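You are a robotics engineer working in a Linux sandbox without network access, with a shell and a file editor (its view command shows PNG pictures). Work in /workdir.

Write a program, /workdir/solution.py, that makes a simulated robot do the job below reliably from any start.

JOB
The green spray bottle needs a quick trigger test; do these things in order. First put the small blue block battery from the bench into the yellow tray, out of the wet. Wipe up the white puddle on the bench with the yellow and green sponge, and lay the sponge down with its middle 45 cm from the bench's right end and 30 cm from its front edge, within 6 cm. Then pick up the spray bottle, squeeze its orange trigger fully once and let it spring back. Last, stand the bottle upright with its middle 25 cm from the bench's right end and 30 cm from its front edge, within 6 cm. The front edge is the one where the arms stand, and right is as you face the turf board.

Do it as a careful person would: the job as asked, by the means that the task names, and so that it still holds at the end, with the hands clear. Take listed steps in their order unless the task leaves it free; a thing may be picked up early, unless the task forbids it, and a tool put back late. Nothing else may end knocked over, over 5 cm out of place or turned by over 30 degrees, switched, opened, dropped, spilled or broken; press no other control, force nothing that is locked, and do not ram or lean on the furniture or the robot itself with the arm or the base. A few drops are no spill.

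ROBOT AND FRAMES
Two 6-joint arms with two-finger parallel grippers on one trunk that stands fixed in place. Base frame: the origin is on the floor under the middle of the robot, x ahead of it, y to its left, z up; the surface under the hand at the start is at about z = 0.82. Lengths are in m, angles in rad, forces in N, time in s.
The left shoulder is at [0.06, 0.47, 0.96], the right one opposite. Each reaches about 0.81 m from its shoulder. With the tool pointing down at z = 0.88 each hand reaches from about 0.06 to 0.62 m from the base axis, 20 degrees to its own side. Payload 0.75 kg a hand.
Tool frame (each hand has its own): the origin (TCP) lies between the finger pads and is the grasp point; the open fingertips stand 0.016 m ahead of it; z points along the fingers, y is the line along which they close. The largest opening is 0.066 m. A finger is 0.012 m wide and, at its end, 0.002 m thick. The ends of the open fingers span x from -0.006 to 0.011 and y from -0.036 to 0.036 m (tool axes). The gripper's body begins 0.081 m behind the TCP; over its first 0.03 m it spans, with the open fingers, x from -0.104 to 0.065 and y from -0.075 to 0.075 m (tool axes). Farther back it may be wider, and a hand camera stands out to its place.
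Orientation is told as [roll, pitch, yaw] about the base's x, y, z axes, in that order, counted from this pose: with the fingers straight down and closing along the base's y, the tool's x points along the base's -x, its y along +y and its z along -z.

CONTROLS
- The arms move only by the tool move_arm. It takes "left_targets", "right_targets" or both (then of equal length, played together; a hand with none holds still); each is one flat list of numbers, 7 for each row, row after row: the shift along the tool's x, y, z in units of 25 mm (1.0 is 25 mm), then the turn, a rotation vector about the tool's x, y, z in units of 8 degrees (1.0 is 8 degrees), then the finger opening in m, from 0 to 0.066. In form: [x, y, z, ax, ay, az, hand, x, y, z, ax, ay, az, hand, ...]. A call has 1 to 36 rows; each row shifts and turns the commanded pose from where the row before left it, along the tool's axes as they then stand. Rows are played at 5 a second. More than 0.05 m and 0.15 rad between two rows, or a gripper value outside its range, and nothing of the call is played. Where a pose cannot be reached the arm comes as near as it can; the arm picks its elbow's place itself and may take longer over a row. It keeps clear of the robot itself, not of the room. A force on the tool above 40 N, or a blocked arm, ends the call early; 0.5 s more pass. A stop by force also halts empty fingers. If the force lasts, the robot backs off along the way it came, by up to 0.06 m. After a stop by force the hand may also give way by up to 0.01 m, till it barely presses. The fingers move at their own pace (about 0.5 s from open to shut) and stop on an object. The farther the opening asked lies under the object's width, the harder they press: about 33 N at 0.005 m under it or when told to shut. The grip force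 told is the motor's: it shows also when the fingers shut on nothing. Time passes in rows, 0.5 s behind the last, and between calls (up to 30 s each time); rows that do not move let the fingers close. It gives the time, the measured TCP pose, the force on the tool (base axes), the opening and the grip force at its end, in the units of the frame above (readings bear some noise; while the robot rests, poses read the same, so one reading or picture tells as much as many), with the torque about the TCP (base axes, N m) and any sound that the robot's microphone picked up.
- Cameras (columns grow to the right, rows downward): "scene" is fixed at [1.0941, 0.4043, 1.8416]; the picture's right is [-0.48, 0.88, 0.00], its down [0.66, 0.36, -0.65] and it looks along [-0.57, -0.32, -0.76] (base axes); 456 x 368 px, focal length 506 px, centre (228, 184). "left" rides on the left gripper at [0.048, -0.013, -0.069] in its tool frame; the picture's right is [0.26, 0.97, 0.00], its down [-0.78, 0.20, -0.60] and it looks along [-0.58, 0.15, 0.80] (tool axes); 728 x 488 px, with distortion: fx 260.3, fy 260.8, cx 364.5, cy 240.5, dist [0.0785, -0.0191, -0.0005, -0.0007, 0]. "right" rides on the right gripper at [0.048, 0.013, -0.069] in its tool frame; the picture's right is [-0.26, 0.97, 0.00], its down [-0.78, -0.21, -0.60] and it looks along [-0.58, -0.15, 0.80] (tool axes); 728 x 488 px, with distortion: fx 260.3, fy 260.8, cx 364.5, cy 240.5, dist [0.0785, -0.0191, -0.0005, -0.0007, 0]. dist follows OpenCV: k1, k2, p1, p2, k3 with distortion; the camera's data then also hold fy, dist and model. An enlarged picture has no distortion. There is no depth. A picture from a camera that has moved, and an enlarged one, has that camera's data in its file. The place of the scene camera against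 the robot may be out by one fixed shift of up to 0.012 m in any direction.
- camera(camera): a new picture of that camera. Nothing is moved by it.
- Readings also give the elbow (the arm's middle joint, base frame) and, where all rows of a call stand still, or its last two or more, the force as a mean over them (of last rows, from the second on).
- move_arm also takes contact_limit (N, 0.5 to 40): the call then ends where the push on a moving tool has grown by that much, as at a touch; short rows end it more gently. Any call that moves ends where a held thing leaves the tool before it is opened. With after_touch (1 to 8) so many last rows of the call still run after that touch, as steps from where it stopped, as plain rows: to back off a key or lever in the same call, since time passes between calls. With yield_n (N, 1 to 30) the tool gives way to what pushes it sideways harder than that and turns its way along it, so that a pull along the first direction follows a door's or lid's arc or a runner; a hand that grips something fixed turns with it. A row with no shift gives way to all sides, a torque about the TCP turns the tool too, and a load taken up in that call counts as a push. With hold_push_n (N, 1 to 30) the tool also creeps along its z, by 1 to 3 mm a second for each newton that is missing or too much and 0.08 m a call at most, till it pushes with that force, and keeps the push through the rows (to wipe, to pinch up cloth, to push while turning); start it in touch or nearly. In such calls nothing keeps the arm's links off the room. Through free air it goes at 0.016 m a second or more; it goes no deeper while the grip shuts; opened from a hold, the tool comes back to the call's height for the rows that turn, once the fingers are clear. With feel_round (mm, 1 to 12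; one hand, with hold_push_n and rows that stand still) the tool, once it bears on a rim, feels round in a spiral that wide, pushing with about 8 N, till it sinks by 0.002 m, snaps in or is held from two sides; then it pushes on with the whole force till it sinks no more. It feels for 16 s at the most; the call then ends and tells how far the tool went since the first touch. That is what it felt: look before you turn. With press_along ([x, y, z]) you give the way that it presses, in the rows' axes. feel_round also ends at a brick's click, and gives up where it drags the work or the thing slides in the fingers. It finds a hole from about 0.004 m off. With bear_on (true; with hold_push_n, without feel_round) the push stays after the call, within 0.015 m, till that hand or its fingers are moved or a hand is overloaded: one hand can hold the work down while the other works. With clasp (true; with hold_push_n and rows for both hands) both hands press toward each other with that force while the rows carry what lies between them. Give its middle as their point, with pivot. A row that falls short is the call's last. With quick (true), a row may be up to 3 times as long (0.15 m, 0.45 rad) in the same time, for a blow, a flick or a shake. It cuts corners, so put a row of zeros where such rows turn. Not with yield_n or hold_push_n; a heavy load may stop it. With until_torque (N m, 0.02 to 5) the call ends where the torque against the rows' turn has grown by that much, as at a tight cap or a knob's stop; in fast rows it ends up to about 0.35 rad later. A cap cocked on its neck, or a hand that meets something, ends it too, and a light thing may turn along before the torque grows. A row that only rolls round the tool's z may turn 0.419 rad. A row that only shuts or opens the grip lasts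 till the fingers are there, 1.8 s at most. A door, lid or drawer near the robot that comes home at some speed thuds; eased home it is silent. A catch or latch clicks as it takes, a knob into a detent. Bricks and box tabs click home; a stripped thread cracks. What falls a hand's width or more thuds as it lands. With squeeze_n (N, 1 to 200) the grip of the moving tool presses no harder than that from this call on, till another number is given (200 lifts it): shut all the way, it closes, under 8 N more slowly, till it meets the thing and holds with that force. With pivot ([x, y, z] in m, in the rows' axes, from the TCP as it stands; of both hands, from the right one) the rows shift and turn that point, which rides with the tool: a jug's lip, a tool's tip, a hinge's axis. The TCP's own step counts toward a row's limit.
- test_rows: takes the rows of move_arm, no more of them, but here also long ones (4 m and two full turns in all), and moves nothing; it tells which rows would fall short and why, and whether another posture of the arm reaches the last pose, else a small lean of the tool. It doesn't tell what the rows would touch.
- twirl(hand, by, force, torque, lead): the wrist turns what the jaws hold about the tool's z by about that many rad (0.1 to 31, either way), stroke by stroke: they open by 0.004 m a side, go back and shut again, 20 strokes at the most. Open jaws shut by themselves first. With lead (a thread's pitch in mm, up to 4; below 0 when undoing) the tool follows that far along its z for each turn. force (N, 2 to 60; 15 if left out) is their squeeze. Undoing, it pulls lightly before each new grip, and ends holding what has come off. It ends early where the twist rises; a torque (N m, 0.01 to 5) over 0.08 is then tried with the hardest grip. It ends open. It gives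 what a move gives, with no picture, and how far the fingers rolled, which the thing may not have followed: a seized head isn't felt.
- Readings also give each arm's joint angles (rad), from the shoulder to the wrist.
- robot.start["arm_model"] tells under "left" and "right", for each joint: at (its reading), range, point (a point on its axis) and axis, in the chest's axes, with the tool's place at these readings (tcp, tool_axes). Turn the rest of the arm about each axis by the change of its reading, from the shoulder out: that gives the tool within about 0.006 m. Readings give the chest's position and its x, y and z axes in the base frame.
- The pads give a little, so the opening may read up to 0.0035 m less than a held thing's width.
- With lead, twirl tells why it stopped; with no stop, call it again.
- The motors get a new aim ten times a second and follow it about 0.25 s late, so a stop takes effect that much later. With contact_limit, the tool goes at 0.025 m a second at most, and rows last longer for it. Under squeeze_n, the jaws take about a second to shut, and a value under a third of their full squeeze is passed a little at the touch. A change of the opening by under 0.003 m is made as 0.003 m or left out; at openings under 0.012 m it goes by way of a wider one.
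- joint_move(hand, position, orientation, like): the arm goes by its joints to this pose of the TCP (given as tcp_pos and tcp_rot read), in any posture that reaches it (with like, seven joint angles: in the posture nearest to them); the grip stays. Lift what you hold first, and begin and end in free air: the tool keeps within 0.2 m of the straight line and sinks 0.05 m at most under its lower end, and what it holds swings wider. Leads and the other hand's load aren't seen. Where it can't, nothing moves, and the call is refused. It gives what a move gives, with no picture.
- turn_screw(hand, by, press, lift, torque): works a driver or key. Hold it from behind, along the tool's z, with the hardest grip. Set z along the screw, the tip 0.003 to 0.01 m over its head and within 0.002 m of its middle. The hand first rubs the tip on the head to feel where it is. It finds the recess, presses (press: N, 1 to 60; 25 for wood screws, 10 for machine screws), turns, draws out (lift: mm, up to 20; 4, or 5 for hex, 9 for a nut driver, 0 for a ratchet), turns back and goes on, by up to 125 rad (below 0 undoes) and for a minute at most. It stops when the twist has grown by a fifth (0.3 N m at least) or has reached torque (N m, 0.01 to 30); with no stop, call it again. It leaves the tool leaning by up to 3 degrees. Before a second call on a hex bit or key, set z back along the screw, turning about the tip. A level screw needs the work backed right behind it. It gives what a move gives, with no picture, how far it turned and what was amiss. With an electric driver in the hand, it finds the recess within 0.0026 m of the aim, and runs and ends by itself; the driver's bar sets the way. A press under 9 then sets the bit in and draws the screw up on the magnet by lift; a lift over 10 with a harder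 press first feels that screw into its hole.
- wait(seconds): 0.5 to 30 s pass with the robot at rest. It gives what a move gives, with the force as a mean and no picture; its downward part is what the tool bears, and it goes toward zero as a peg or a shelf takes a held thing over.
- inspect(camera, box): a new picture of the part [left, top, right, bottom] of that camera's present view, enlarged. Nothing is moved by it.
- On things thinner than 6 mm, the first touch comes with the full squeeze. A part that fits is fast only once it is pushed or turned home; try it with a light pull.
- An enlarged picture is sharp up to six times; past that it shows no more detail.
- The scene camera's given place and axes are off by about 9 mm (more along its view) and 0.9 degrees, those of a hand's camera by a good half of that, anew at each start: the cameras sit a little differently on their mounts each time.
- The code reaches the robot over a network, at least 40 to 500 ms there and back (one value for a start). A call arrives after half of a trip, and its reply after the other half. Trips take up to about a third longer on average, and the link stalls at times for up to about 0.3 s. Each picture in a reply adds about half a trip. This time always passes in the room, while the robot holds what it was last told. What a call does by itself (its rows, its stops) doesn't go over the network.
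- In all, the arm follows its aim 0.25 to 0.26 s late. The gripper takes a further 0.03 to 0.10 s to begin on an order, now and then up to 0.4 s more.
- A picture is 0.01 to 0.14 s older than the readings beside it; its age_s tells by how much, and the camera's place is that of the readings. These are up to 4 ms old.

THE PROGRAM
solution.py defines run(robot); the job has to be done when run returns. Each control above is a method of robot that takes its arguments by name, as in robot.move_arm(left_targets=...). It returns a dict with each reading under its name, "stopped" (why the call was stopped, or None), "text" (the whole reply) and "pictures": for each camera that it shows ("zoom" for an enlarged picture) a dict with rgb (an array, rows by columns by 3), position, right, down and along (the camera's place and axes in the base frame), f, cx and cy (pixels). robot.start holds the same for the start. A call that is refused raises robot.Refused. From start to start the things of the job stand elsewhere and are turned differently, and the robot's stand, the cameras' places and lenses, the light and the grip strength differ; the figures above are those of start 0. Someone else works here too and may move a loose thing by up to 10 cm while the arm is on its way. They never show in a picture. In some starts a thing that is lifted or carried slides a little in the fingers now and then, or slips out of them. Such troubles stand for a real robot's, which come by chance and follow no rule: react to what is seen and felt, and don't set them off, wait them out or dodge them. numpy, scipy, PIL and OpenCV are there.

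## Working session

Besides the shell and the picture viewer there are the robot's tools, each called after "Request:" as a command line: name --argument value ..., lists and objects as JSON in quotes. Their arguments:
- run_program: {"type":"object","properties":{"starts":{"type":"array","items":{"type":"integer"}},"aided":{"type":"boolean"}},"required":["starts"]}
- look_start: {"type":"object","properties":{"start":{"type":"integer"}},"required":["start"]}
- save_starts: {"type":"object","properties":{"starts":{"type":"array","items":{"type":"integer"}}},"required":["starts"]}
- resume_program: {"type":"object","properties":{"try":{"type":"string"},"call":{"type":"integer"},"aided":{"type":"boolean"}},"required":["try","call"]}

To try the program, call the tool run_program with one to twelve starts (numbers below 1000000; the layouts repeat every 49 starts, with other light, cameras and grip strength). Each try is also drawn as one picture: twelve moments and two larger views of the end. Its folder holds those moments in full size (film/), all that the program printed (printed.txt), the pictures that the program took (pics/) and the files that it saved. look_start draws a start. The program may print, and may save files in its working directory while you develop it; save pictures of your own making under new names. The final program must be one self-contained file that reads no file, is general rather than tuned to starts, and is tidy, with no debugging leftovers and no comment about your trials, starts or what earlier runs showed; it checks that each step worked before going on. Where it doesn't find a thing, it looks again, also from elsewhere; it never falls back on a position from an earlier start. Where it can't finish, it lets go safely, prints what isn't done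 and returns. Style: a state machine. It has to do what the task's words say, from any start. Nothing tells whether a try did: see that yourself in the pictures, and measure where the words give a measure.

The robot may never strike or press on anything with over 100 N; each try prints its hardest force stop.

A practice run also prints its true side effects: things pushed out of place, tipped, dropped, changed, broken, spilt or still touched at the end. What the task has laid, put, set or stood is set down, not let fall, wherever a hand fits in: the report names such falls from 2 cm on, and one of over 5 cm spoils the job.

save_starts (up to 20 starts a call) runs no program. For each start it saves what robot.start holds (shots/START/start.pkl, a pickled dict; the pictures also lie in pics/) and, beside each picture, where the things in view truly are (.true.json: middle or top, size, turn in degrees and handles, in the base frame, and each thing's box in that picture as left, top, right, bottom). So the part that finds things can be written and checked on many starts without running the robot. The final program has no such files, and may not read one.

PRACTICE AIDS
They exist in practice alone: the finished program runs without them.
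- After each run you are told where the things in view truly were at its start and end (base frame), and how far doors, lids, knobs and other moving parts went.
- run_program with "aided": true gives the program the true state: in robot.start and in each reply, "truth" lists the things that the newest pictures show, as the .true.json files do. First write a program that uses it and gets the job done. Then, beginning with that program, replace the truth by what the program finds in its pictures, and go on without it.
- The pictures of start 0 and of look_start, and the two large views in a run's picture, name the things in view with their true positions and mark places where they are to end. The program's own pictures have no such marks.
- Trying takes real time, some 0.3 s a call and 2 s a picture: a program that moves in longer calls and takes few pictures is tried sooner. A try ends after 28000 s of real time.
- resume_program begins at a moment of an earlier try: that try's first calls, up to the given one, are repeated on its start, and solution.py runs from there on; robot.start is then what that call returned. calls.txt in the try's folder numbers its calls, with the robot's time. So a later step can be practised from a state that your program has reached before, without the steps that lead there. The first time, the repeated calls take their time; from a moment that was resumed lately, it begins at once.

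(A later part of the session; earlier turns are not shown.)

```bash
cd /workdir; ls; wc -l src/*.py; cat src/10_geometry.py; cat src/40_arm.py
```

```text
body.py
body_bottle.py
body_far.py
body_sponge.py
body_x.py
build.sh
dev.py
ed.py
harness.py
lagdata.npy
lib0.py
m2.py
mont.py
old
pics
pics.py
puddles.pkl
rec.py
replay.py
runs
shots
sm.sh
sol.py
solution.py
src
start0
t1.py
t10.py
t11.py
t12.py
t13.py
t14.py
t15.py
t16.py
t17.py
t18.py
t19.py
t2.py
t20.py
t21.py
t22.py
t23.py
t24.py
t25.py
t26.py
t3.py
t4.py
t5.py
t6.py
t7.py
t8.py
t9.py
tab.py
v
  145 src/10_geometry.py
   50 src/20_shapes.py
  386 src/30_vision.py
  231 src/40_arm.py
  125 src/50_plan.py
   90 src/55_bench.py
  205 src/57_grasps.py
  452 src/60_job.py
 1684 total
from collections import Counter, namedtuple
from contextlib import suppress
from itertools import product

import cv2
import numpy as np
from scipy.spatial.transform import Rotation

BENCH_Z = 0.82
UP = np.array([0.0, 0.0, 1.0])
TOOL_DOWN = np.diag([-1.0, 1.0, -1.0])
OPEN = 0.066


class Setback(Exception):
    """A step did not go as planned."""


# ---------------------------------------------------------------- geometry

def turn(vector):
    """Rotation matrix of a rotation vector."""
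    return cv2.Rodrigues(np.asarray(vector, float).reshape(3, 1))[0]


def turn_z(angle):
    return turn([0.0, 0.0, angle])


def turn_vector(matrix):
    return Rotation.from_matrix(matrix).as_rotvec()


def wrap(angle, period=2 * np.pi):
    return (angle + period / 2) % period - period / 2


def cross(a, b):
    return np.array([a[1] * b[2] - a[2] * b[1], a[2] * b[0] - a[0] * b[2], a[0] * b[1] - a[1] * b[0]])


def heading(angle):
    return np.array([np.cos(angle), np.sin(angle), 0.0])


def tool_axes(azimuth, lean):
    """Fingers down, their tips swung out toward azimuth by lean; the jaws close across."""
    return turn_z(azimuth) @ turn([0.0, -lean, 0.0]) @ TOOL_DOWN


class Pose:
    """A place p and axes R."""

    def __init__(self, p, R):
        self.p, self.R = np.array(p, float), np.array(R, float)

    @staticmethod
    def on_bench(x, y, yaw):
        return Pose([x, y, BENCH_Z], turn_z(yaw))

    def __mul__(self, other):
        return Pose(self.p + self.R @ other.p, self.R @ other.R)

    def __call__(self, points):
        return np.asarray(points) @ self.R.T + self.p

    def inverse(self):
        return Pose(-self.R.T @ self.p, self.R.T)

    def shifted(self, shift):
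        return Pose(self.p + shift, self.R)

    def backed(self, distance):
        """This pose drawn back along its own z."""
        return self.shifted(-distance * self.R[:, 2])

    def raised(self, height):
        return self.shifted(height * UP)

    def above(self, distance):
        """This pose drawn back halfway between its own z and the vertical."""
        way = UP - self.R[:, 2]
        return self.shifted(distance * way / np.linalg.norm(way))

    def moved(self, values):
        """This pose shifted along the bench and turned about the vertical."""
        return Pose(self.p + [values[0], values[1], 0.0], turn_z(values[2]) @ self.R)

    def toward(self, other, share):
        return Pose(self.p + share * (other.p - self.p),
                    self.R @ turn(share * turn_vector(self.R.T @ other.R)))

    def angle_to(self, other):
        return float(np.linalg.norm(turn_vector(self.R.T @ other.R)))

    @property
    def yaw(self):
        return float(np.arctan2(self.R[1, 0], self.R[0, 0]))

    @property
    def azimuth(self):
        """The turn about the vertical, told from where the y axis points."""
        return float(np.arctan2(-self.R[0, 1], self.R[1, 1]))


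WORLD = Pose(np.zeros(3), np.eye(3))


def nudged(pose, values):
    """A pose shifted by the first three values and turned about its place by the last three."""
    return Pose(pose.p + values[:3], turn(values[3:6]) @ pose.R)


def gap(to, start):
    """The six values by which one pose has to be nudged to reach another."""
    return np.concatenate([to.p - start.p, turn_vector(to.R @ start.R.T)])


def box(x, y, z):
    return np.array([[a, b, c] for a in x for b in y for c in z], float)


def lattice(x, y, z, step=0.02):
    """Points that fill a box."""
    return box(*(np.linspace(low, high, int(np.ceil((high - low) / step)) + 1) for low, high in (x, y, z)))


def rounded(length, width, radius, heights, steps=5):
    """Corners of a rectangle with round corners at each of the heights."""
    angles = np.linspace(0, np.pi / 2, steps)
    quarter = [(length / 2 - radius * (1 - np.cos(a)), width / 2 - radius * (1 - np.sin(a))) for a in angles]
    return np.array([[sx * x, sy * y, z] for x, y in quarter for sx in (1, -1) for sy in (1, -1) for z in heights])


def oval(length, width, heights, power=2.0, steps=20):
    angles = np.linspace(0, 2 * np.pi, steps, endpoint=False)
    c, s = np.cos(angles), np.sin(angles)
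    x = length / 2 * np.sign(c) * np.abs(c) ** (2 / power)
    y = width / 2 * np.sign(s) * np.abs(s) ** (2 / power)
    return np.array([[a, b, z] for a, b in zip(x, y) for z in heights])


def slab(profile, width):
    """An (x, z) outline drawn out along y."""
    return np.array([[x, y, z] for x, z in profile for y in (-width / 2, width / 2)])


# ---------------------------------------------------------------- arms

class Linkage:
    """The reach of one arm: where its elbow and wrist lie for a pose of the tool."""

    def __init__(self, model, chest):
        points = chest(model['point'])
        self.shoulder = points[1]
        self.upper = np.linalg.norm(points[3] - points[1])
        self.fore = np.linalg.norm(points[5] - points[3])
        self.hand = np.linalg.norm(chest(model['tcp']) - points[5])
        self.range = np.array(model['range'])
        self.joints = list(zip(points, np.array(model['axis']) @ chest.R.T, model['at']))

    def jacobian(self, angles, point):
        """How a point of the tool shifts and turns with each of the six joints that move."""
        frame, columns = WORLD, []
        for (pivot, axis, zero), angle in zip(self.joints, angles):
            pivot, axis = frame(pivot), frame.R @ axis
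            columns.append(np.concatenate([cross(axis, point - pivot), axis]))
            rotation = turn(axis * (angle - zero))
            frame = Pose(pivot - rotation @ pivot, rotation) * frame
        return np.delete(columns, 2, axis=0).T

    def bearing(self, point):
        return float(np.arctan2(point[1] - self.shoulder[1], point[0] - self.shoulder[0]))

    def stretch(self, pose):
        """How straight the arm is, from 0 to 1."""
        return float(np.linalg.norm(pose.backed(self.hand).p - self.shoulder) / (self.upper + self.fore))

    def solve(self, pose):
        """Elbow, wrist, and the wrist's twist, bend and roll."""
        y, z = pose.R[:, 1], pose.R[:, 2]
        wrist = pose.p - self.hand * z
        span = wrist - self.shoulder
        length = np.linalg.norm(span)
        out = heading(self.bearing(wrist))
        cosine = (self.upper ** 2 + length ** 2 - self.fore ** 2) / (2 * self.upper * length)
        rise = np.arctan2(span[2], span @ out) + np.arccos(np.clip(cosine, -1, 1))
        elbow = self.shoulder + self.upper * (np.cos(rise) * out + np.sin(rise) * UP)
        forearm = (wrist - elbow) / np.linalg.norm(wrist - elbow)
        side = np.array([-out[1], out[0], 0.0])
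        below = cross(side, forearm)
        sign = 1.0 if z @ below >= 0 else -1.0
        bend = sign * np.arccos(np.clip(z @ forearm, -1, 1))
        twist = np.arctan2(sign * (z @ side), sign * (z @ below))
        hinge = np.cos(twist) * side - np.sin(twist) * below
        roll = np.arctan2(cross(hinge, y) @ z, hinge @ y)
        return elbow, wrist, twist, bend, roll

    def slack(self, pose):
        """How far the pose lies within reach, roughly in metres; below zero it is out of reach."""
        _, wrist, _, bend, roll = self.solve(pose)
        return min((0.965 - self.stretch(pose)) * (self.upper + self.fore),
                   np.linalg.norm((wrist - self.shoulder)[:2]) - 0.12,
                   0.2 * (self.range[5, 1] - 0.04 - bend), 0.2 * (abs(bend) - 0.2),
                   0.2 * (self.range[6, 1] - 0.06 - abs(roll)))

    def between(self, start, end):
        """The way from one pose to another as a function of 0..1; the wrist turns the way its range allows."""
        swing = wrap(end.azimuth - start.azimuth)
        rolled = self.solve(end)[4] - self.solve(start)[4]
        if abs(rolled + swing - wrap(self.bearing(end.p) - self.bearing(start.p))) > np.pi:
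            swing -= np.sign(swing) * 2 * np.pi
        rest = turn_vector((turn_z(swing) @ start.R).T @ end.R)
        angle = abs(swing) + np.linalg.norm(rest)
        return (lambda share: Pose(start.p + share * (end.p - start.p),
                                   turn_z(share * swing) @ start.R @ turn(share * rest))), angle


class Hand:
    """One hand: what it was told, what it reads, and by how much it truly lies off its readings."""

    def __init__(self, robot, side):
        self.robot, self.side, self.twin = robot, side, None
        chest = Pose(robot.start['chest position'], np.array(robot.start['chest axes']).T)
        self.linkage = Linkage(robot.start['arm_model'][side], chest)
        self.reply = robot.start
        self.aim = self.read
        self.opening = OPEN
        view = View(robot.start['pictures'][side])
        self.mount, self.mount_found, self.wood = self.read.inverse() * view.camera, False, view.wood
        self.error = np.zeros(6)
        self.aim_known = True
        # By how much each joint's aim has to lead it against friction, going down and going up in angle.
        self.lead = np.array([[-0.0025, -0.019, -0.007, -0.003, -0.004, -0.004],
                              [0.003, 0.013, 0.007, 0.003, 0.004, 0.004]])

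    @property
    def read(self):
        rot = Rotation.from_euler('xyz', self.reply[self.side + '_tcp_rot']).as_matrix()
        return Pose(self.reply[self.side + '_tcp_pos'], rot @ TOOL_DOWN)

    @property
    def width(self):
        return float(self.reply[self.side + '_grip_width'])

    @property
    def holding(self):
        return self.width > 0.01 and self.reply[self.side + '_gripper_force'] > 1.5 and self.opening < self.width + 0.001

    @property
    def pose(self):
        """The best guess at the tool's true pose."""
        return nudged(self.read, self.error)

    def as_read(self, pose):
        return nudged(pose, -self.error)

    def blocks(self):
        """This gripper and its forearm as obstacles for the other arm."""
        elbow, wrist = self.linkage.solve(self.read)[:2]
        return [block(self.pose, (-0.1, -0.075, -self.linkage.hand), (0.065, 0.075, -0.075))] + [
            block(WORLD, point - 0.04, point + 0.04) for point in np.linspace(wrist, elbow, 4)]

    def play(self, aims):
        """Plays one row for each aim, and goes on after a stop that was a false alarm."""
        alarms = 0
        while aims:
            batch, rows = aims[:36], []
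            for last, aim in zip([self.aim] + batch, batch):
                step = last.inverse() * aim
                rows += [*(step.p / 0.025), *(turn_vector(step.R) / np.radians(8)), self.opening]
            reply = self.robot.move_arm(**{self.side + '_targets': [float(x) for x in rows]})
            stopped, played = self._arrived(reply, batch[-1]), len(batch)
            if stopped:
                alarms += 1
                if alarms > 8 or not self._false_alarm(stopped):
                    raise Setback(f'the {self.side} arm {stopped}')
                nearest = np.argmin([np.linalg.norm(aim.p - self.aim.p) for aim in batch])
                played = min(nearest + 2, len(batch))
            aims = (self.steps(self.aim, aims[played - 1], 0.02) if stopped else []) + aims[played:]

    def _arrived(self, reply, aim):
        """Takes over a reply; gives why the arm was stopped, if it was."""
        self.reply = self.twin.reply = reply
        self.aim = aim
        for hand in (self, self.twin):
            if reply['stopped'] or f'{hand.side} hand out of reach' in reply['text']:
                hand.aim, hand.aim_known = hand.read, False
        return reply['stopped']

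    def _false_alarm(self, stopped):
        """Near its full stretch the arm's own friction reads as a large force, and foam may seem to slip."""
        return self.holding if 'left the tool' in stopped else 'force' in stopped and self.linkage.stretch(self.read) > 0.935

    def steps(self, start, end, pace):
        way, angle = self.linkage.between(start, end)
        count = max(1, int(np.ceil(max(np.linalg.norm(end.p - start.p) / pace, angle / min(0.13, 8 * pace)))))
        return [way((k + 1) / count) for k in range(count)]

    def move(self, *poses, pace=0.03):
        """Goes through the poses; pace is the length of a row."""
        aims = [self.aim]
        for pose in poses:
            aims += self.steps(aims[-1], self.as_read(pose), pace)
        self.play(aims[1:])

    def swing(self, pose):
        """Goes to a pose by the joints, which lets the wrist pass through its straight position."""
        wanted = self.as_read(pose)
        like = list(self.reply[self.side + '_joint angles'][:4]) + list(self.linkage.solve(wanted)[2:])
        reply = self.robot.joint_move(
            hand=self.side, position=wanted.p.tolist(), like=[float(angle) for angle in like],
            orientation=Rotation.from_matrix(wanted.R @ TOOL_DOWN).as_euler('xyz').tolist())
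        self.aim_known = True
        if self._arrived(reply, wanted):
            raise Setback(f"the {self.side} arm {reply['stopped']}")

    def creep(self, pose, pace=0.005, free=True):
        """Goes a short way exactly, each joint aiming ahead by its friction; in free air that is learnt anew."""
        wanted, read = self.as_read(pose), self.read
        jacobian = self.linkage.jacobian(self.reply[self.side + '_joint angles'], read.p)
        inverse = np.linalg.pinv(jacobian, 0.004)
        travel, lag = inverse @ gap(wanted, read), inverse @ gap(self.aim, read)
        way = (travel > 0).astype(int)
        load = np.ones((2, 6))
        load[0, 1] = max(0.6, np.linalg.norm(read.p - self.linkage.shoulder) / 0.44) ** 1.6
        lead = self.lead * load
        ahead = jacobian @ np.where(np.abs(travel) > 0.001, lead[way, range(6)], np.clip(lag, *lead))
        aims = [read] + self.steps(read, wanted, pace)
        aims.insert(-1, aims[-2].toward(aims[-1], 0.7))
        aims = [nudged(aim, ahead) for aim in aims]
        self.play(self.steps(self.aim, aims[0], 0.04) + aims[1:])
        if free:
            moved, lag = inverse @ gap(self.read, read), inverse @ gap(self.aim, self.read)
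            for k in np.flatnonzero(np.abs(travel) > 0.002):
                stuck = moved[k] / travel[k] < 0.3
                seen = (lag[k] + stuck * 0.004 * np.sign(travel[k])) / load[way[k], k]
                self.lead[way[k], k] += 0.6 * np.clip(seen - self.lead[way[k], k], -0.012, 0.012)

    def settle(self, pose, tolerance=0.0013, pace=0.005, free=True):
        for _ in range(3):
            self.creep(pose, pace, free)
            if np.abs(self.pose.p - pose.p).max() < tolerance:
                break

    def touch_down(self, pose):
        """Lowers what is held onto what lies under it, expected at pose, till the hand stays behind its aim."""
        self.settle(pose.raised(0.014), 0.003, 0.008, free=False)
        for height in np.arange(0.005, -0.025, -0.005):
            self.creep(pose.raised(height), 0.004, free=False)
            if self.pose.p[2] - pose.p[2] - height > 0.0045:
                return
        raise Setback('nothing was felt under the hand')

    def grip(self, opening):
        self.opening = float(np.clip(opening, 0.0, OPEN))
        self.play([self.aim] * 3)

    def look(self):
        """A new view from this hand's camera, with the fingers masked out."""
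        view = View(self.robot.camera(camera=self.side)['pictures'][self.side], self.wood)
        if not self.mount_found:
            self._find_mount(view)
        view.tool, view.mount = self.pose, self.mount
        view.hide(fingers(self.width), self.mount.inverse(), 3)
        return view

    def _find_mount(self, view):
        """Sees from the fingers' outlines where the camera truly sits on the hand."""
        given, seen = self.mount, view.seen
        view.hide(fingers(self.width, [FINGER_ROOT]), given.inverse(), 30)
        fit = fit_edges(view, fingers(self.width, [BLADE]), lambda values: nudged(given, values).inverse(),
                        [0.005] * 6, (35, 25, 16, 10, 6, 4, 4))
        view.seen = seen
        if fit.share > 0.7 and len(fit.edges[0]) > 100:
            self.mount, self.mount_found = nudged(given, fit.values), True
```

```bash
cd /workdir; cat src/60_job.py
```

```text
# ---------------------------------------------------------------- the job

STEPS = ('put the battery into the tray', 'wipe up the puddle', 'lay the sponge in its place',
         'squeeze the trigger', 'stand the bottle in its place')
STOW, WIPE, LAY, SQUEEZE, STAND = STEPS
MIDDLES = {'battery': (0.0, 0.0, 0.008), 'sponge': (0.0, 0.0, 0.016), 'bottle': (0.0, 0.0, 0.2)}
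# Points on the bench at which the hands look first, and those at which they look when something is missing.
LOOKOUTS = ((0.27, -0.3), (0.52, -0.14), (0.36, -0.04), (0.27, 0.16), (0.53, 0.22))
MORE_LOOKOUTS = ((0.48, -0.35), (0.3, -0.18), (0.6, 0.0), (0.45, 0.08), (0.4, 0.36))
GOAL_LIMIT = 0.047
SPONGE_GRIP = 0.044
RELAY_COST = 100
MOST_VISITS = 10

Held = namedtuple('Held', 'hand name grip')


def chosen(choice, what):
    if choice is None:
        raise Setback(f'no way was found to {what}')
    return choice.result


class Job:
    """A state machine: each state is a method that does one step, checks it and returns the next state."""

    def __init__(self, robot):
        self.robot, self.bench = robot, Bench()
        self.left, self.right = Hand(robot, 'left'), Hand(robot, 'right')
        self.left.twin, self.right.twin = self.right, self.left
        self.done = set()
        self.held = None

    def run(self):
        visits, state = Counter(), self.rise
        while state:
            visits[state] += 1
            if state != self.choose and visits[state] > MOST_VISITS:
                state = self.finish
            try:
                state = state()
            except (Setback, self.robot.Refused) as setback:
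                print(f'{state.__name__}: {setback}')
                note('SETBACK', state.__name__, setback)
                state = None if state == self.finish else self.recover
        for step in STEPS:
            if step not in self.done:
                print('not done:', step)

    # ------------------------------------------------------------ moving and looking

    def holds(self, hand):
        return self.held is not None and self.held.hand is hand

    def go(self, hand, pose, pace=0.03):
        """Takes a hand, with what it holds, round the obstacles to a pose."""
        load, without = (), []
        if self.holds(hand):
            load, without, pace = load_of(self.held.name, self.held.grip), [self.held.name], min(pace, 0.018)
        Planner(hand, self.bench.blocks(without) + hand.twin.blocks(), hand.width, load).go(pose, pace)

    def park(self, hand):
        """Takes an empty hand to its own side, high above the bench."""
        shoulder = hand.linkage.shoulder
        pose = Pose([0.27, 0.85 * shoulder[1], 1.12], tool_axes(-0.7 * shoulder[1], 0.2))
        bent_up = hand.linkage.solve(hand.read)[3] < 0
        if not bent_up and np.linalg.norm(hand.pose.p - pose.p) > 0.05:
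            self.go(hand, pose)
        if bent_up or not hand.aim_known:
            hand.swing(pose)

    def withdraw(self, hand):
        """Opens a hand, draws it back from whatever it is at, and parks it."""
        if hand.opening < OPEN:
            hand.grip(OPEN)
        pose = hand.pose
        if abs(pose.R[2, 2]) < 0.35:
            hand.creep(pose.backed(0.05), 0.01)
            hand.move(pose.backed(0.14))
        elif pose.p[2] < 1.06:
            ways = (pose.above(0.05), pose.raised(0.05), pose.backed(0.05))
            hand.creep(max(ways, key=lambda way: min(0.0, hand.linkage.slack(way))), 0.01)
        self.park(hand)

    def view(self, hand):
        """A hand's view without what it holds."""
        view = hand.look()
        if self.holds(hand):
            view.hide(KINDS[self.held.name].shape, (self.held.grip * hand.mount).inverse(), 8)
        return view

    def look_at(self, hand, point, distance):
        self.go(hand, chosen(plan_lookout(self.bench, hand, point, distance), 'look at the bench there'))
        return self.view(hand)

    def locate(self, hand, name, view=None):
        """Measures a thing and the hand's error anew; tells whether the thing is about where it was taken to be."""
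        view, known, period = view or self.view(hand), self.bench.things[name], KINDS[name].period
        found = [sight(view, name, known.p, 0.03, known.yaw + np.radians([-12, 0, 12]), 0.03)]
        found = list(filter(None, found + sightings(view, name, 0.03)))
        if not found:
            raise Setback(f'the {name} is not in sight')
        best = max(found, key=lambda sighting: sighting.score)
        hand.error += best.correction
        view.tool = nudged(view.tool, best.correction)
        turned = wrap(best.pose.yaw - known.yaw, period)
        self.bench.things[name] = Pose(best.pose.p, turn_z(known.yaw + turned))
        note('locate', name, best.pose.p[:2], 'moved', 1000*(best.pose.p - known.p)[:2], np.degrees(turned), 'score', best.score, 'err', 1000*hand.error[:3], np.degrees(hand.error[3:]))
        return np.linalg.norm(best.pose.p - known.p) < 0.025 and abs(turned) < 0.25

    def approach(self, hand, name, stations):
        """Goes through poses given in a thing's frame and looks from each; tells whether the thing stayed put."""
        self.park(hand.twin)
        self.go(hand, self.bench.things[name] * stations[0])
        for station in stations[1:]:
            if not self.locate(hand, name):
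                break
            hand.creep(self.bench.things[name] * station, 0.01)
        else:
            if self.locate(hand, name):
                return True
        hand.move(hand.pose.above(0.05), pace=0.015)
        return False

    def take(self, hand, name, opening, width):
        """Shuts the jaws on a thing and lifts it a little."""
        hand.grip(opening)
        if not hand.holding or abs(hand.width - width) > 0.009:
            raise Setback(f'the jaws missed the {name}')
        self.held = Held(hand, name, self.bench.things[name].inverse() * hand.pose)
        hand.creep(hand.pose.raised(0.025), 0.008)
        del self.bench.things[name]
        self.check_grip()

    def check_grip(self):
        """Sees how the thing now sits in the fingers."""
        hand, name, grip = self.held
        if not hand.holding:
            raise Setback(f'the {name} has left the fingers')
        pose, share = fit_free(hand.look(), KINDS[name].shape, hand.pose * grip.inverse(), MIDDLES[name], 0.015)
        seen = pose.inverse() * hand.pose
        note('in hand', name, share, 1000*(seen.inverse()(MIDDLES[name]) - grip.inverse()(MIDDLES[name])), np.degrees(turn_vector(grip.R.T @ seen.R)))
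        if share > 0.7:
            self.held = Held(hand, name, seen)

    def set_down(self, place):
        """Carries what is held to a place on the bench, sets it down there and lets go."""
        hand, name, _ = self.held
        self.go(hand, (place * self.held.grip).raised(0.025))
        self.check_grip()
        hand.touch_down(place * self.held.grip)
        self.bench.things[name] = place
        self.let_go(OPEN)
        self.locate(hand, name)

    def let_go(self, opening):
        """Opens the jaws and draws the hand off the thing."""
        (hand, name, _), pose = self.held, self.held.hand.pose
        hand.grip(opening)
        if name == 'sponge':
            self.leave_sponge(hand, pose)
        self.held = None
        hand.creep(pose.backed(0.07) if name == 'bottle' else pose.raised(0.07), 0.012)

    def leave_sponge(self, hand, pose):
        """The sponge can stick between the open jaws: they shut over it to feel whether it has come along."""
        for shift in (0.0, 0.002, -0.002, 0.0):
            hand.creep(pose.raised(0.034).shifted(shift * pose.R[:, 1]))
            hand.grip(SPONGE_GRIP)
            stuck = hand.holding
            note('leave sponge', stuck, hand.width)
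            if stuck:
                hand.creep(pose, free=False)
            hand.grip(OPEN)
            if not stuck:
                return
        raise Setback('the sponge sticks between the fingers')

    # ------------------------------------------------------------ states

    def rise(self):
        """Takes both hands straight up, over everything that stands on the bench."""
        for hand in (self.left, self.right):
            hand.creep(hand.pose.raised(max(0.0, 1.11 - hand.pose.p[2])), 0.012)
        return self.survey

    def survey(self):
        """Looks the bench over with both hands, and again from elsewhere for what has not been found."""
        bench = self.bench
        found = {name: [] for name in KINDS if name != 'battery' or STOW not in self.done}
        views = {self.right: [], self.left: []}
        for points in (lambda: LOOKOUTS, lambda: self.hints(set(found) - set(bench.things)), lambda: MORE_LOOKOUTS):
            for point in sorted(points(), key=lambda point: point[1]):
                hand = self.left if point[1] > 0.03 else self.right
                self.park(hand.twin)
                lookout = plan_lookout(bench, hand, point, 0.36)
                if lookout:
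                    self.go(hand, lookout.result)
                    views[hand].append(hand.look())
                    for name in found:
                        found[name] += sightings(views[hand][-1], name, 0.06)
            groups = {name: agreeing(found[name], KINDS[name].period) for name in found}
            errors, things = adjust(views, {name: group for name, group in groups.items() if group}, 0.06)
            for hand, error in errors.items():
                hand.error += error
            bench.update(things, views[self.right] + views[self.left])
            note('survey', {k: np.round([*p.p[:2], np.degrees(p.yaw)], 3).tolist() for k, p in things.items()}, [len(g) for k, g in groups.items()], bench.front, bench.right, bench.wet is not None and (len(bench.wet), bench.wet.mean(0)[:2].round(3).tolist()), [h.error[2:3].round(4).tolist() + np.degrees(h.error[3:]).round(1).tolist() + [h.mount_found] for h in views])
            if 'battery' in found and 'tray' in things and bench.battery_in_tray(views[self.right] + views[self.left]):
                self.done.add(STOW)
                del found['battery']
                things.pop('battery', None)
            if len(things) == len(found) and bench.wet is not None:
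                return self.review
        raise Setback('not everything has been found')

    def hints(self, names):
        """Where the scene camera sees the things that the hands have not found."""
        view = View(self.robot.camera(camera='scene')['pictures']['scene'])
        return [sighting.pose.p for name in names for sighting in sightings(view, name, 0.01)[:1]]

    def review(self):
        """Takes back what the survey shows to be out of place; with nothing left, the job is at its end."""
        for step, name in ((LAY, 'sponge'), (STAND, 'bottle')):
            if self.bench.off_goal(name) > GOAL_LIMIT:
                self.done.discard(step)
        return self.finish if self.done == set(STEPS) else self.choose

    def choose(self):
        """Picks the next step from what is done and what is in hand."""
        name = self.held and self.held.name
        if name == 'battery':
            return self.stow_battery if self.holds(self.left) else self.hand_on
        if name == 'sponge':
            return self.lay_sponge if WIPE in self.done else self.wipe
        if name == 'bottle':
            if LAY not in self.done:
                return self.put_bottle_aside
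            return self.stand_bottle if SQUEEZE in self.done else self.squeeze_trigger
        for step, state in ((STOW, self.pick_battery), (LAY, self.pick_sponge), (STAND, self.pick_bottle)):
            if step not in self.done:
                return state
        return self.survey

    def pick_battery(self):
        bench, left, right = self.bench, self.left, self.right
        if bench.tray_room is None:
            self.park(right)
            view = self.look_at(left, bench.things['tray'].p, 0.22)
            self.locate(left, 'tray', view)
            bench.map_tray([view])
        hand, choice = left, plan_battery(bench, left, lambda grip: plan_tray(bench, left, grip))
        if choice is None or choice.cost > RELAY_COST:
            relay = plan_battery(bench, right, lambda grip: plan_relay(bench, right, left, 'battery', grip))
            if relay and (choice is None or relay.cost + RELAY_COST < choice.cost):
                hand, choice = right, relay
        if choice is None:
            return self.pick_bottle
        grip, width = choice.result, battery_width(choice.result)
        note('battery plan', hand.side, choice.cost, azl(grip))
        hand.opening = min(OPEN, width + 0.024)
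        if not self.approach(hand, 'battery', [grip.above(0.09), grip.above(0.03)]):
            return self.pick_battery
        hand.settle(bench.things['battery'] * grip, 0.002)
        self.take(hand, 'battery', 0.0, width)
        return self.choose

    def hand_on(self):
        """Lays what is held where the left hand can reach it well."""
        hand, name, grip = self.held
        self.set_down(chosen(plan_relay(self.bench, hand, self.left, name, grip), f'hand the {name} on'))
        return self.choose

    def stow_battery(self):
        bench, hand = self.bench, self.left
        choice = plan_tray(bench, hand, self.held.grip)
        if choice is None:
            return self.hand_on
        note('tray plan', choice.cost, choice.result.p, azl(choice.result))
        battery = choice.result * self.held.grip.inverse()
        far, near, over = tray_stations(choice.result)
        if not self.approach(hand, 'tray', [far]):
            return self.stow_battery
        hand.creep(bench.things['tray'] * near, 0.01)
        with suppress(Setback):
            if not self.locate(hand, 'tray'):
                return self.stow_battery
        hand.creep(bench.things['tray'] * over, 0.01)
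        self.check_grip()
        hand.touch_down(bench.things['tray'] * battery * self.held.grip)
        self.let_go(hand.width + 0.01)
        hand.opening = OPEN
        view = self.look_at(hand, bench.things['tray'].p, 0.22)
        self.locate(hand, 'tray', view)
        if not bench.battery_in_tray([view]):
            raise Setback('the battery is not in the tray')
        self.done.add(STOW)
        return self.choose

    def pick_sponge(self):
        bench, hand = self.bench, self.left

        def later(grip):
            lay = plan_goal(bench, hand, 'sponge', grip)
            return lay if WIPE in self.done else lay and both(lay, plan_strokes(bench, hand, grip))

        choice = plan_sponge(bench, hand, later)
        if choice is None:
            return self.pick_bottle
        entry = choice.result
        note('sponge plan', choice.cost, azl(entry[-1]))
        hand.opening = OPEN
        if not self.approach(hand, 'sponge', entry[:3]):
            return self.pick_sponge
        sponge = bench.things['sponge']
        hand.settle(sponge * entry[3])
        hand.settle(sponge * entry[4], 0.002)
        hand.creep(sponge * entry[5])
        pushed = sponge.shifted(sponge.R[:, 1] * entry[6].p[1])
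        seen, share = fit_free(hand.look(), SPONGE, pushed, MIDDLES['sponge'], 0.01)
        note('sponge entry', share, 1000*pushed.inverse()(seen.p), np.degrees(turn_vector(pushed.R.T @ seen.R)))
        if share < 0.55 or abs(seen.R[2, 1]) > np.radians(5):
            self.leave_sponge(hand, hand.pose)
            raise Setback('a finger has come down on the sponge')
        hand.creep(sponge * entry[6])
        bench.things['sponge'] = pushed
        self.take(hand, 'sponge', SPONGE_GRIP, SPONGE_GRIP + 0.002)
        return self.choose

    def wipe(self):
        bench, hand = self.bench, self.held.hand
        choice = plan_strokes(bench, hand, self.held.grip)
        strokes = chosen(choice, 'wipe the puddle')
        note('wipe plan', choice.cost, np.degrees(strokes[0].yaw), [p.p[:2].round(3).tolist() for p in strokes])
        self.go(hand, (strokes[0] * self.held.grip).raised(0.025))
        self.check_grip()
        grip = self.held.grip
        hand.touch_down(strokes[0] * grip)
        pressed = hand.pose.p[2] - (strokes[0] * grip).p[2]
        note('pressed', pressed)
        for stroke in strokes[1:]:
            hand.creep((stroke * grip).raised(pressed), 0.008, free=False)
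            note('stroke', 1000*(hand.pose.p - (stroke * grip).p))
        hand.creep(hand.pose.raised(0.025), 0.008)
        self.check_grip()
        self.go(hand, (chosen(plan_goal(bench, hand, 'sponge', grip), 'lay the sponge down') * grip).raised(0.025))
        bench.things['sponge'] = hand.pose * grip.inverse()
        wet, shown = bench.still_wet([self.look_at(hand.twin, bench.wet.mean(axis=0), 0.36)])
        del bench.things['sponge']
        self.park(hand.twin)
        note('still wet', len(wet), shown)
        if len(wet):
            bench.wet = wet
        else:
            self.done.add(WIPE)
        return self.choose

    def lay_sponge(self):
        hand, name, grip = self.held
        self.set_down(chosen(plan_goal(self.bench, hand, name, grip), 'lay the sponge down'))
        if self.bench.off_goal(name) < GOAL_LIMIT:
            self.done.add(LAY)
        return self.choose

    def pick_bottle(self):
        """Takes the bottle by its head: for the test, to stand it, or to put it aside."""
        bench, hand = self.bench, self.right

        def later(grip):
            stand = plan_goal(bench, hand, 'bottle', grip)
            return stand if SQUEEZE in self.done else stand and both(stand, plan_squeeze(bench, hand, self.left, grip))

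        choice = (LAY in self.done and plan_bottle(bench, hand, later)
                  or plan_bottle(bench, hand, lambda grip: plan_aside(bench, hand, grip), range(-24, 25, 8)))
        grip = chosen(choice, 'take the bottle')
        note('bottle plan', choice.cost, azl(grip))
        hand.opening = OPEN
        if not self.approach(hand, 'bottle', [grip.backed(0.07), grip.backed(0.04)]):
            return self.pick_bottle
        hand.settle(bench.things['bottle'] * grip, 0.002)
        self.take(hand, 'bottle', 0.0, 0.027)
        return self.choose

    def put_bottle_aside(self):
        hand, _, grip = self.held
        self.set_down(chosen(plan_aside(self.bench, hand, grip), 'put the bottle aside'))
        return self.choose

    def squeeze_trigger(self):
        """The right hand holds the bottle up, and the left pinches its trigger against its neck."""
        holder, pincher = self.right, self.left
        choice = plan_squeeze(self.bench, holder, pincher, self.held.grip)
        if choice is None:
            return self.put_bottle_aside
        self.park(pincher)
        self.go(holder, choice.result.raised(0.025 - SQUEEZE_LIFT) * self.held.grip)
        holder.creep(choice.result * self.held.grip, 0.01)
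        self.check_grip()
        bottle = holder.pose * self.held.grip.inverse()
        pincher.opening = OPEN
        pincher.swing((bottle * PINCH).backed(0.14))
        for back, radius in ((0.14, 0.05), (0.08, 0.015), (0.048, 0.01), (0.028, 0.01)):
            pincher.creep((bottle * PINCH).backed(back), 0.01)
            seen, share = fit_free(pincher.look(), BOTTLE, bottle, (0.0, 0.0, 0.17), radius)
            note('pinch look', share, 1000*(seen([0, 0, .17]) - bottle([0, 0, .17])), np.degrees(turn_vector(seen.R @ bottle.R.T)))
            if share < 0.5:
                raise Setback('the bottle is not seen where it is held')
            bottle = seen
        pincher.settle((bottle * PINCH).backed(0.028))
        pincher.creep(bottle * PINCH, 0.006)
        pincher.grip(0.0)
        if 'click' in pincher.reply['text'] or 0.04 < pincher.width < 0.053:
            self.done.add(SQUEEZE)
        self.withdraw(pincher)
        return self.choose

    def stand_bottle(self):
        hand, name, grip = self.held
        hand.creep(hand.pose.raised(BENCH_Z + 0.025 - (hand.pose * grip.inverse()).p[2]), 0.01)
        self.set_down(chosen(plan_goal(self.bench, hand, name, grip), 'stand the bottle in its place'))
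        if self.bench.off_goal(name) < GOAL_LIMIT:
            self.done.add(STAND)
        return self.choose

    def recover(self):
        """Frees the hands after a setback, so that the bench can be looked over anew."""
        if self.held and not self.held.hand.holding:
            self.held = None
        for hand in (self.left, self.right):
            if not self.holds(hand):
                self.withdraw(hand)
        return self.put_by if self.held else self.survey

    def put_by(self):
        hand, name, grip = self.held
        spots = spots_near((hand.pose * grip.inverse()).p, 0.15, 0.03)
        self.set_down(chosen(plan_placing(self.bench, hand, name, grip, spots), f'put the {name} by'))
        return self.survey

    def finish(self):
        """Sets down whatever is still held and takes both hands clear."""
        if self.held and self.held.hand.holding:
            hand, name, grip = self.held
            hand.touch_down(resting(name, hand.pose * grip.inverse(), BENCH_Z) * grip)
        self.held = None
        for hand in (self.left, self.right):
            self.withdraw(hand)


def run(robot):
    Job(robot).run()
```

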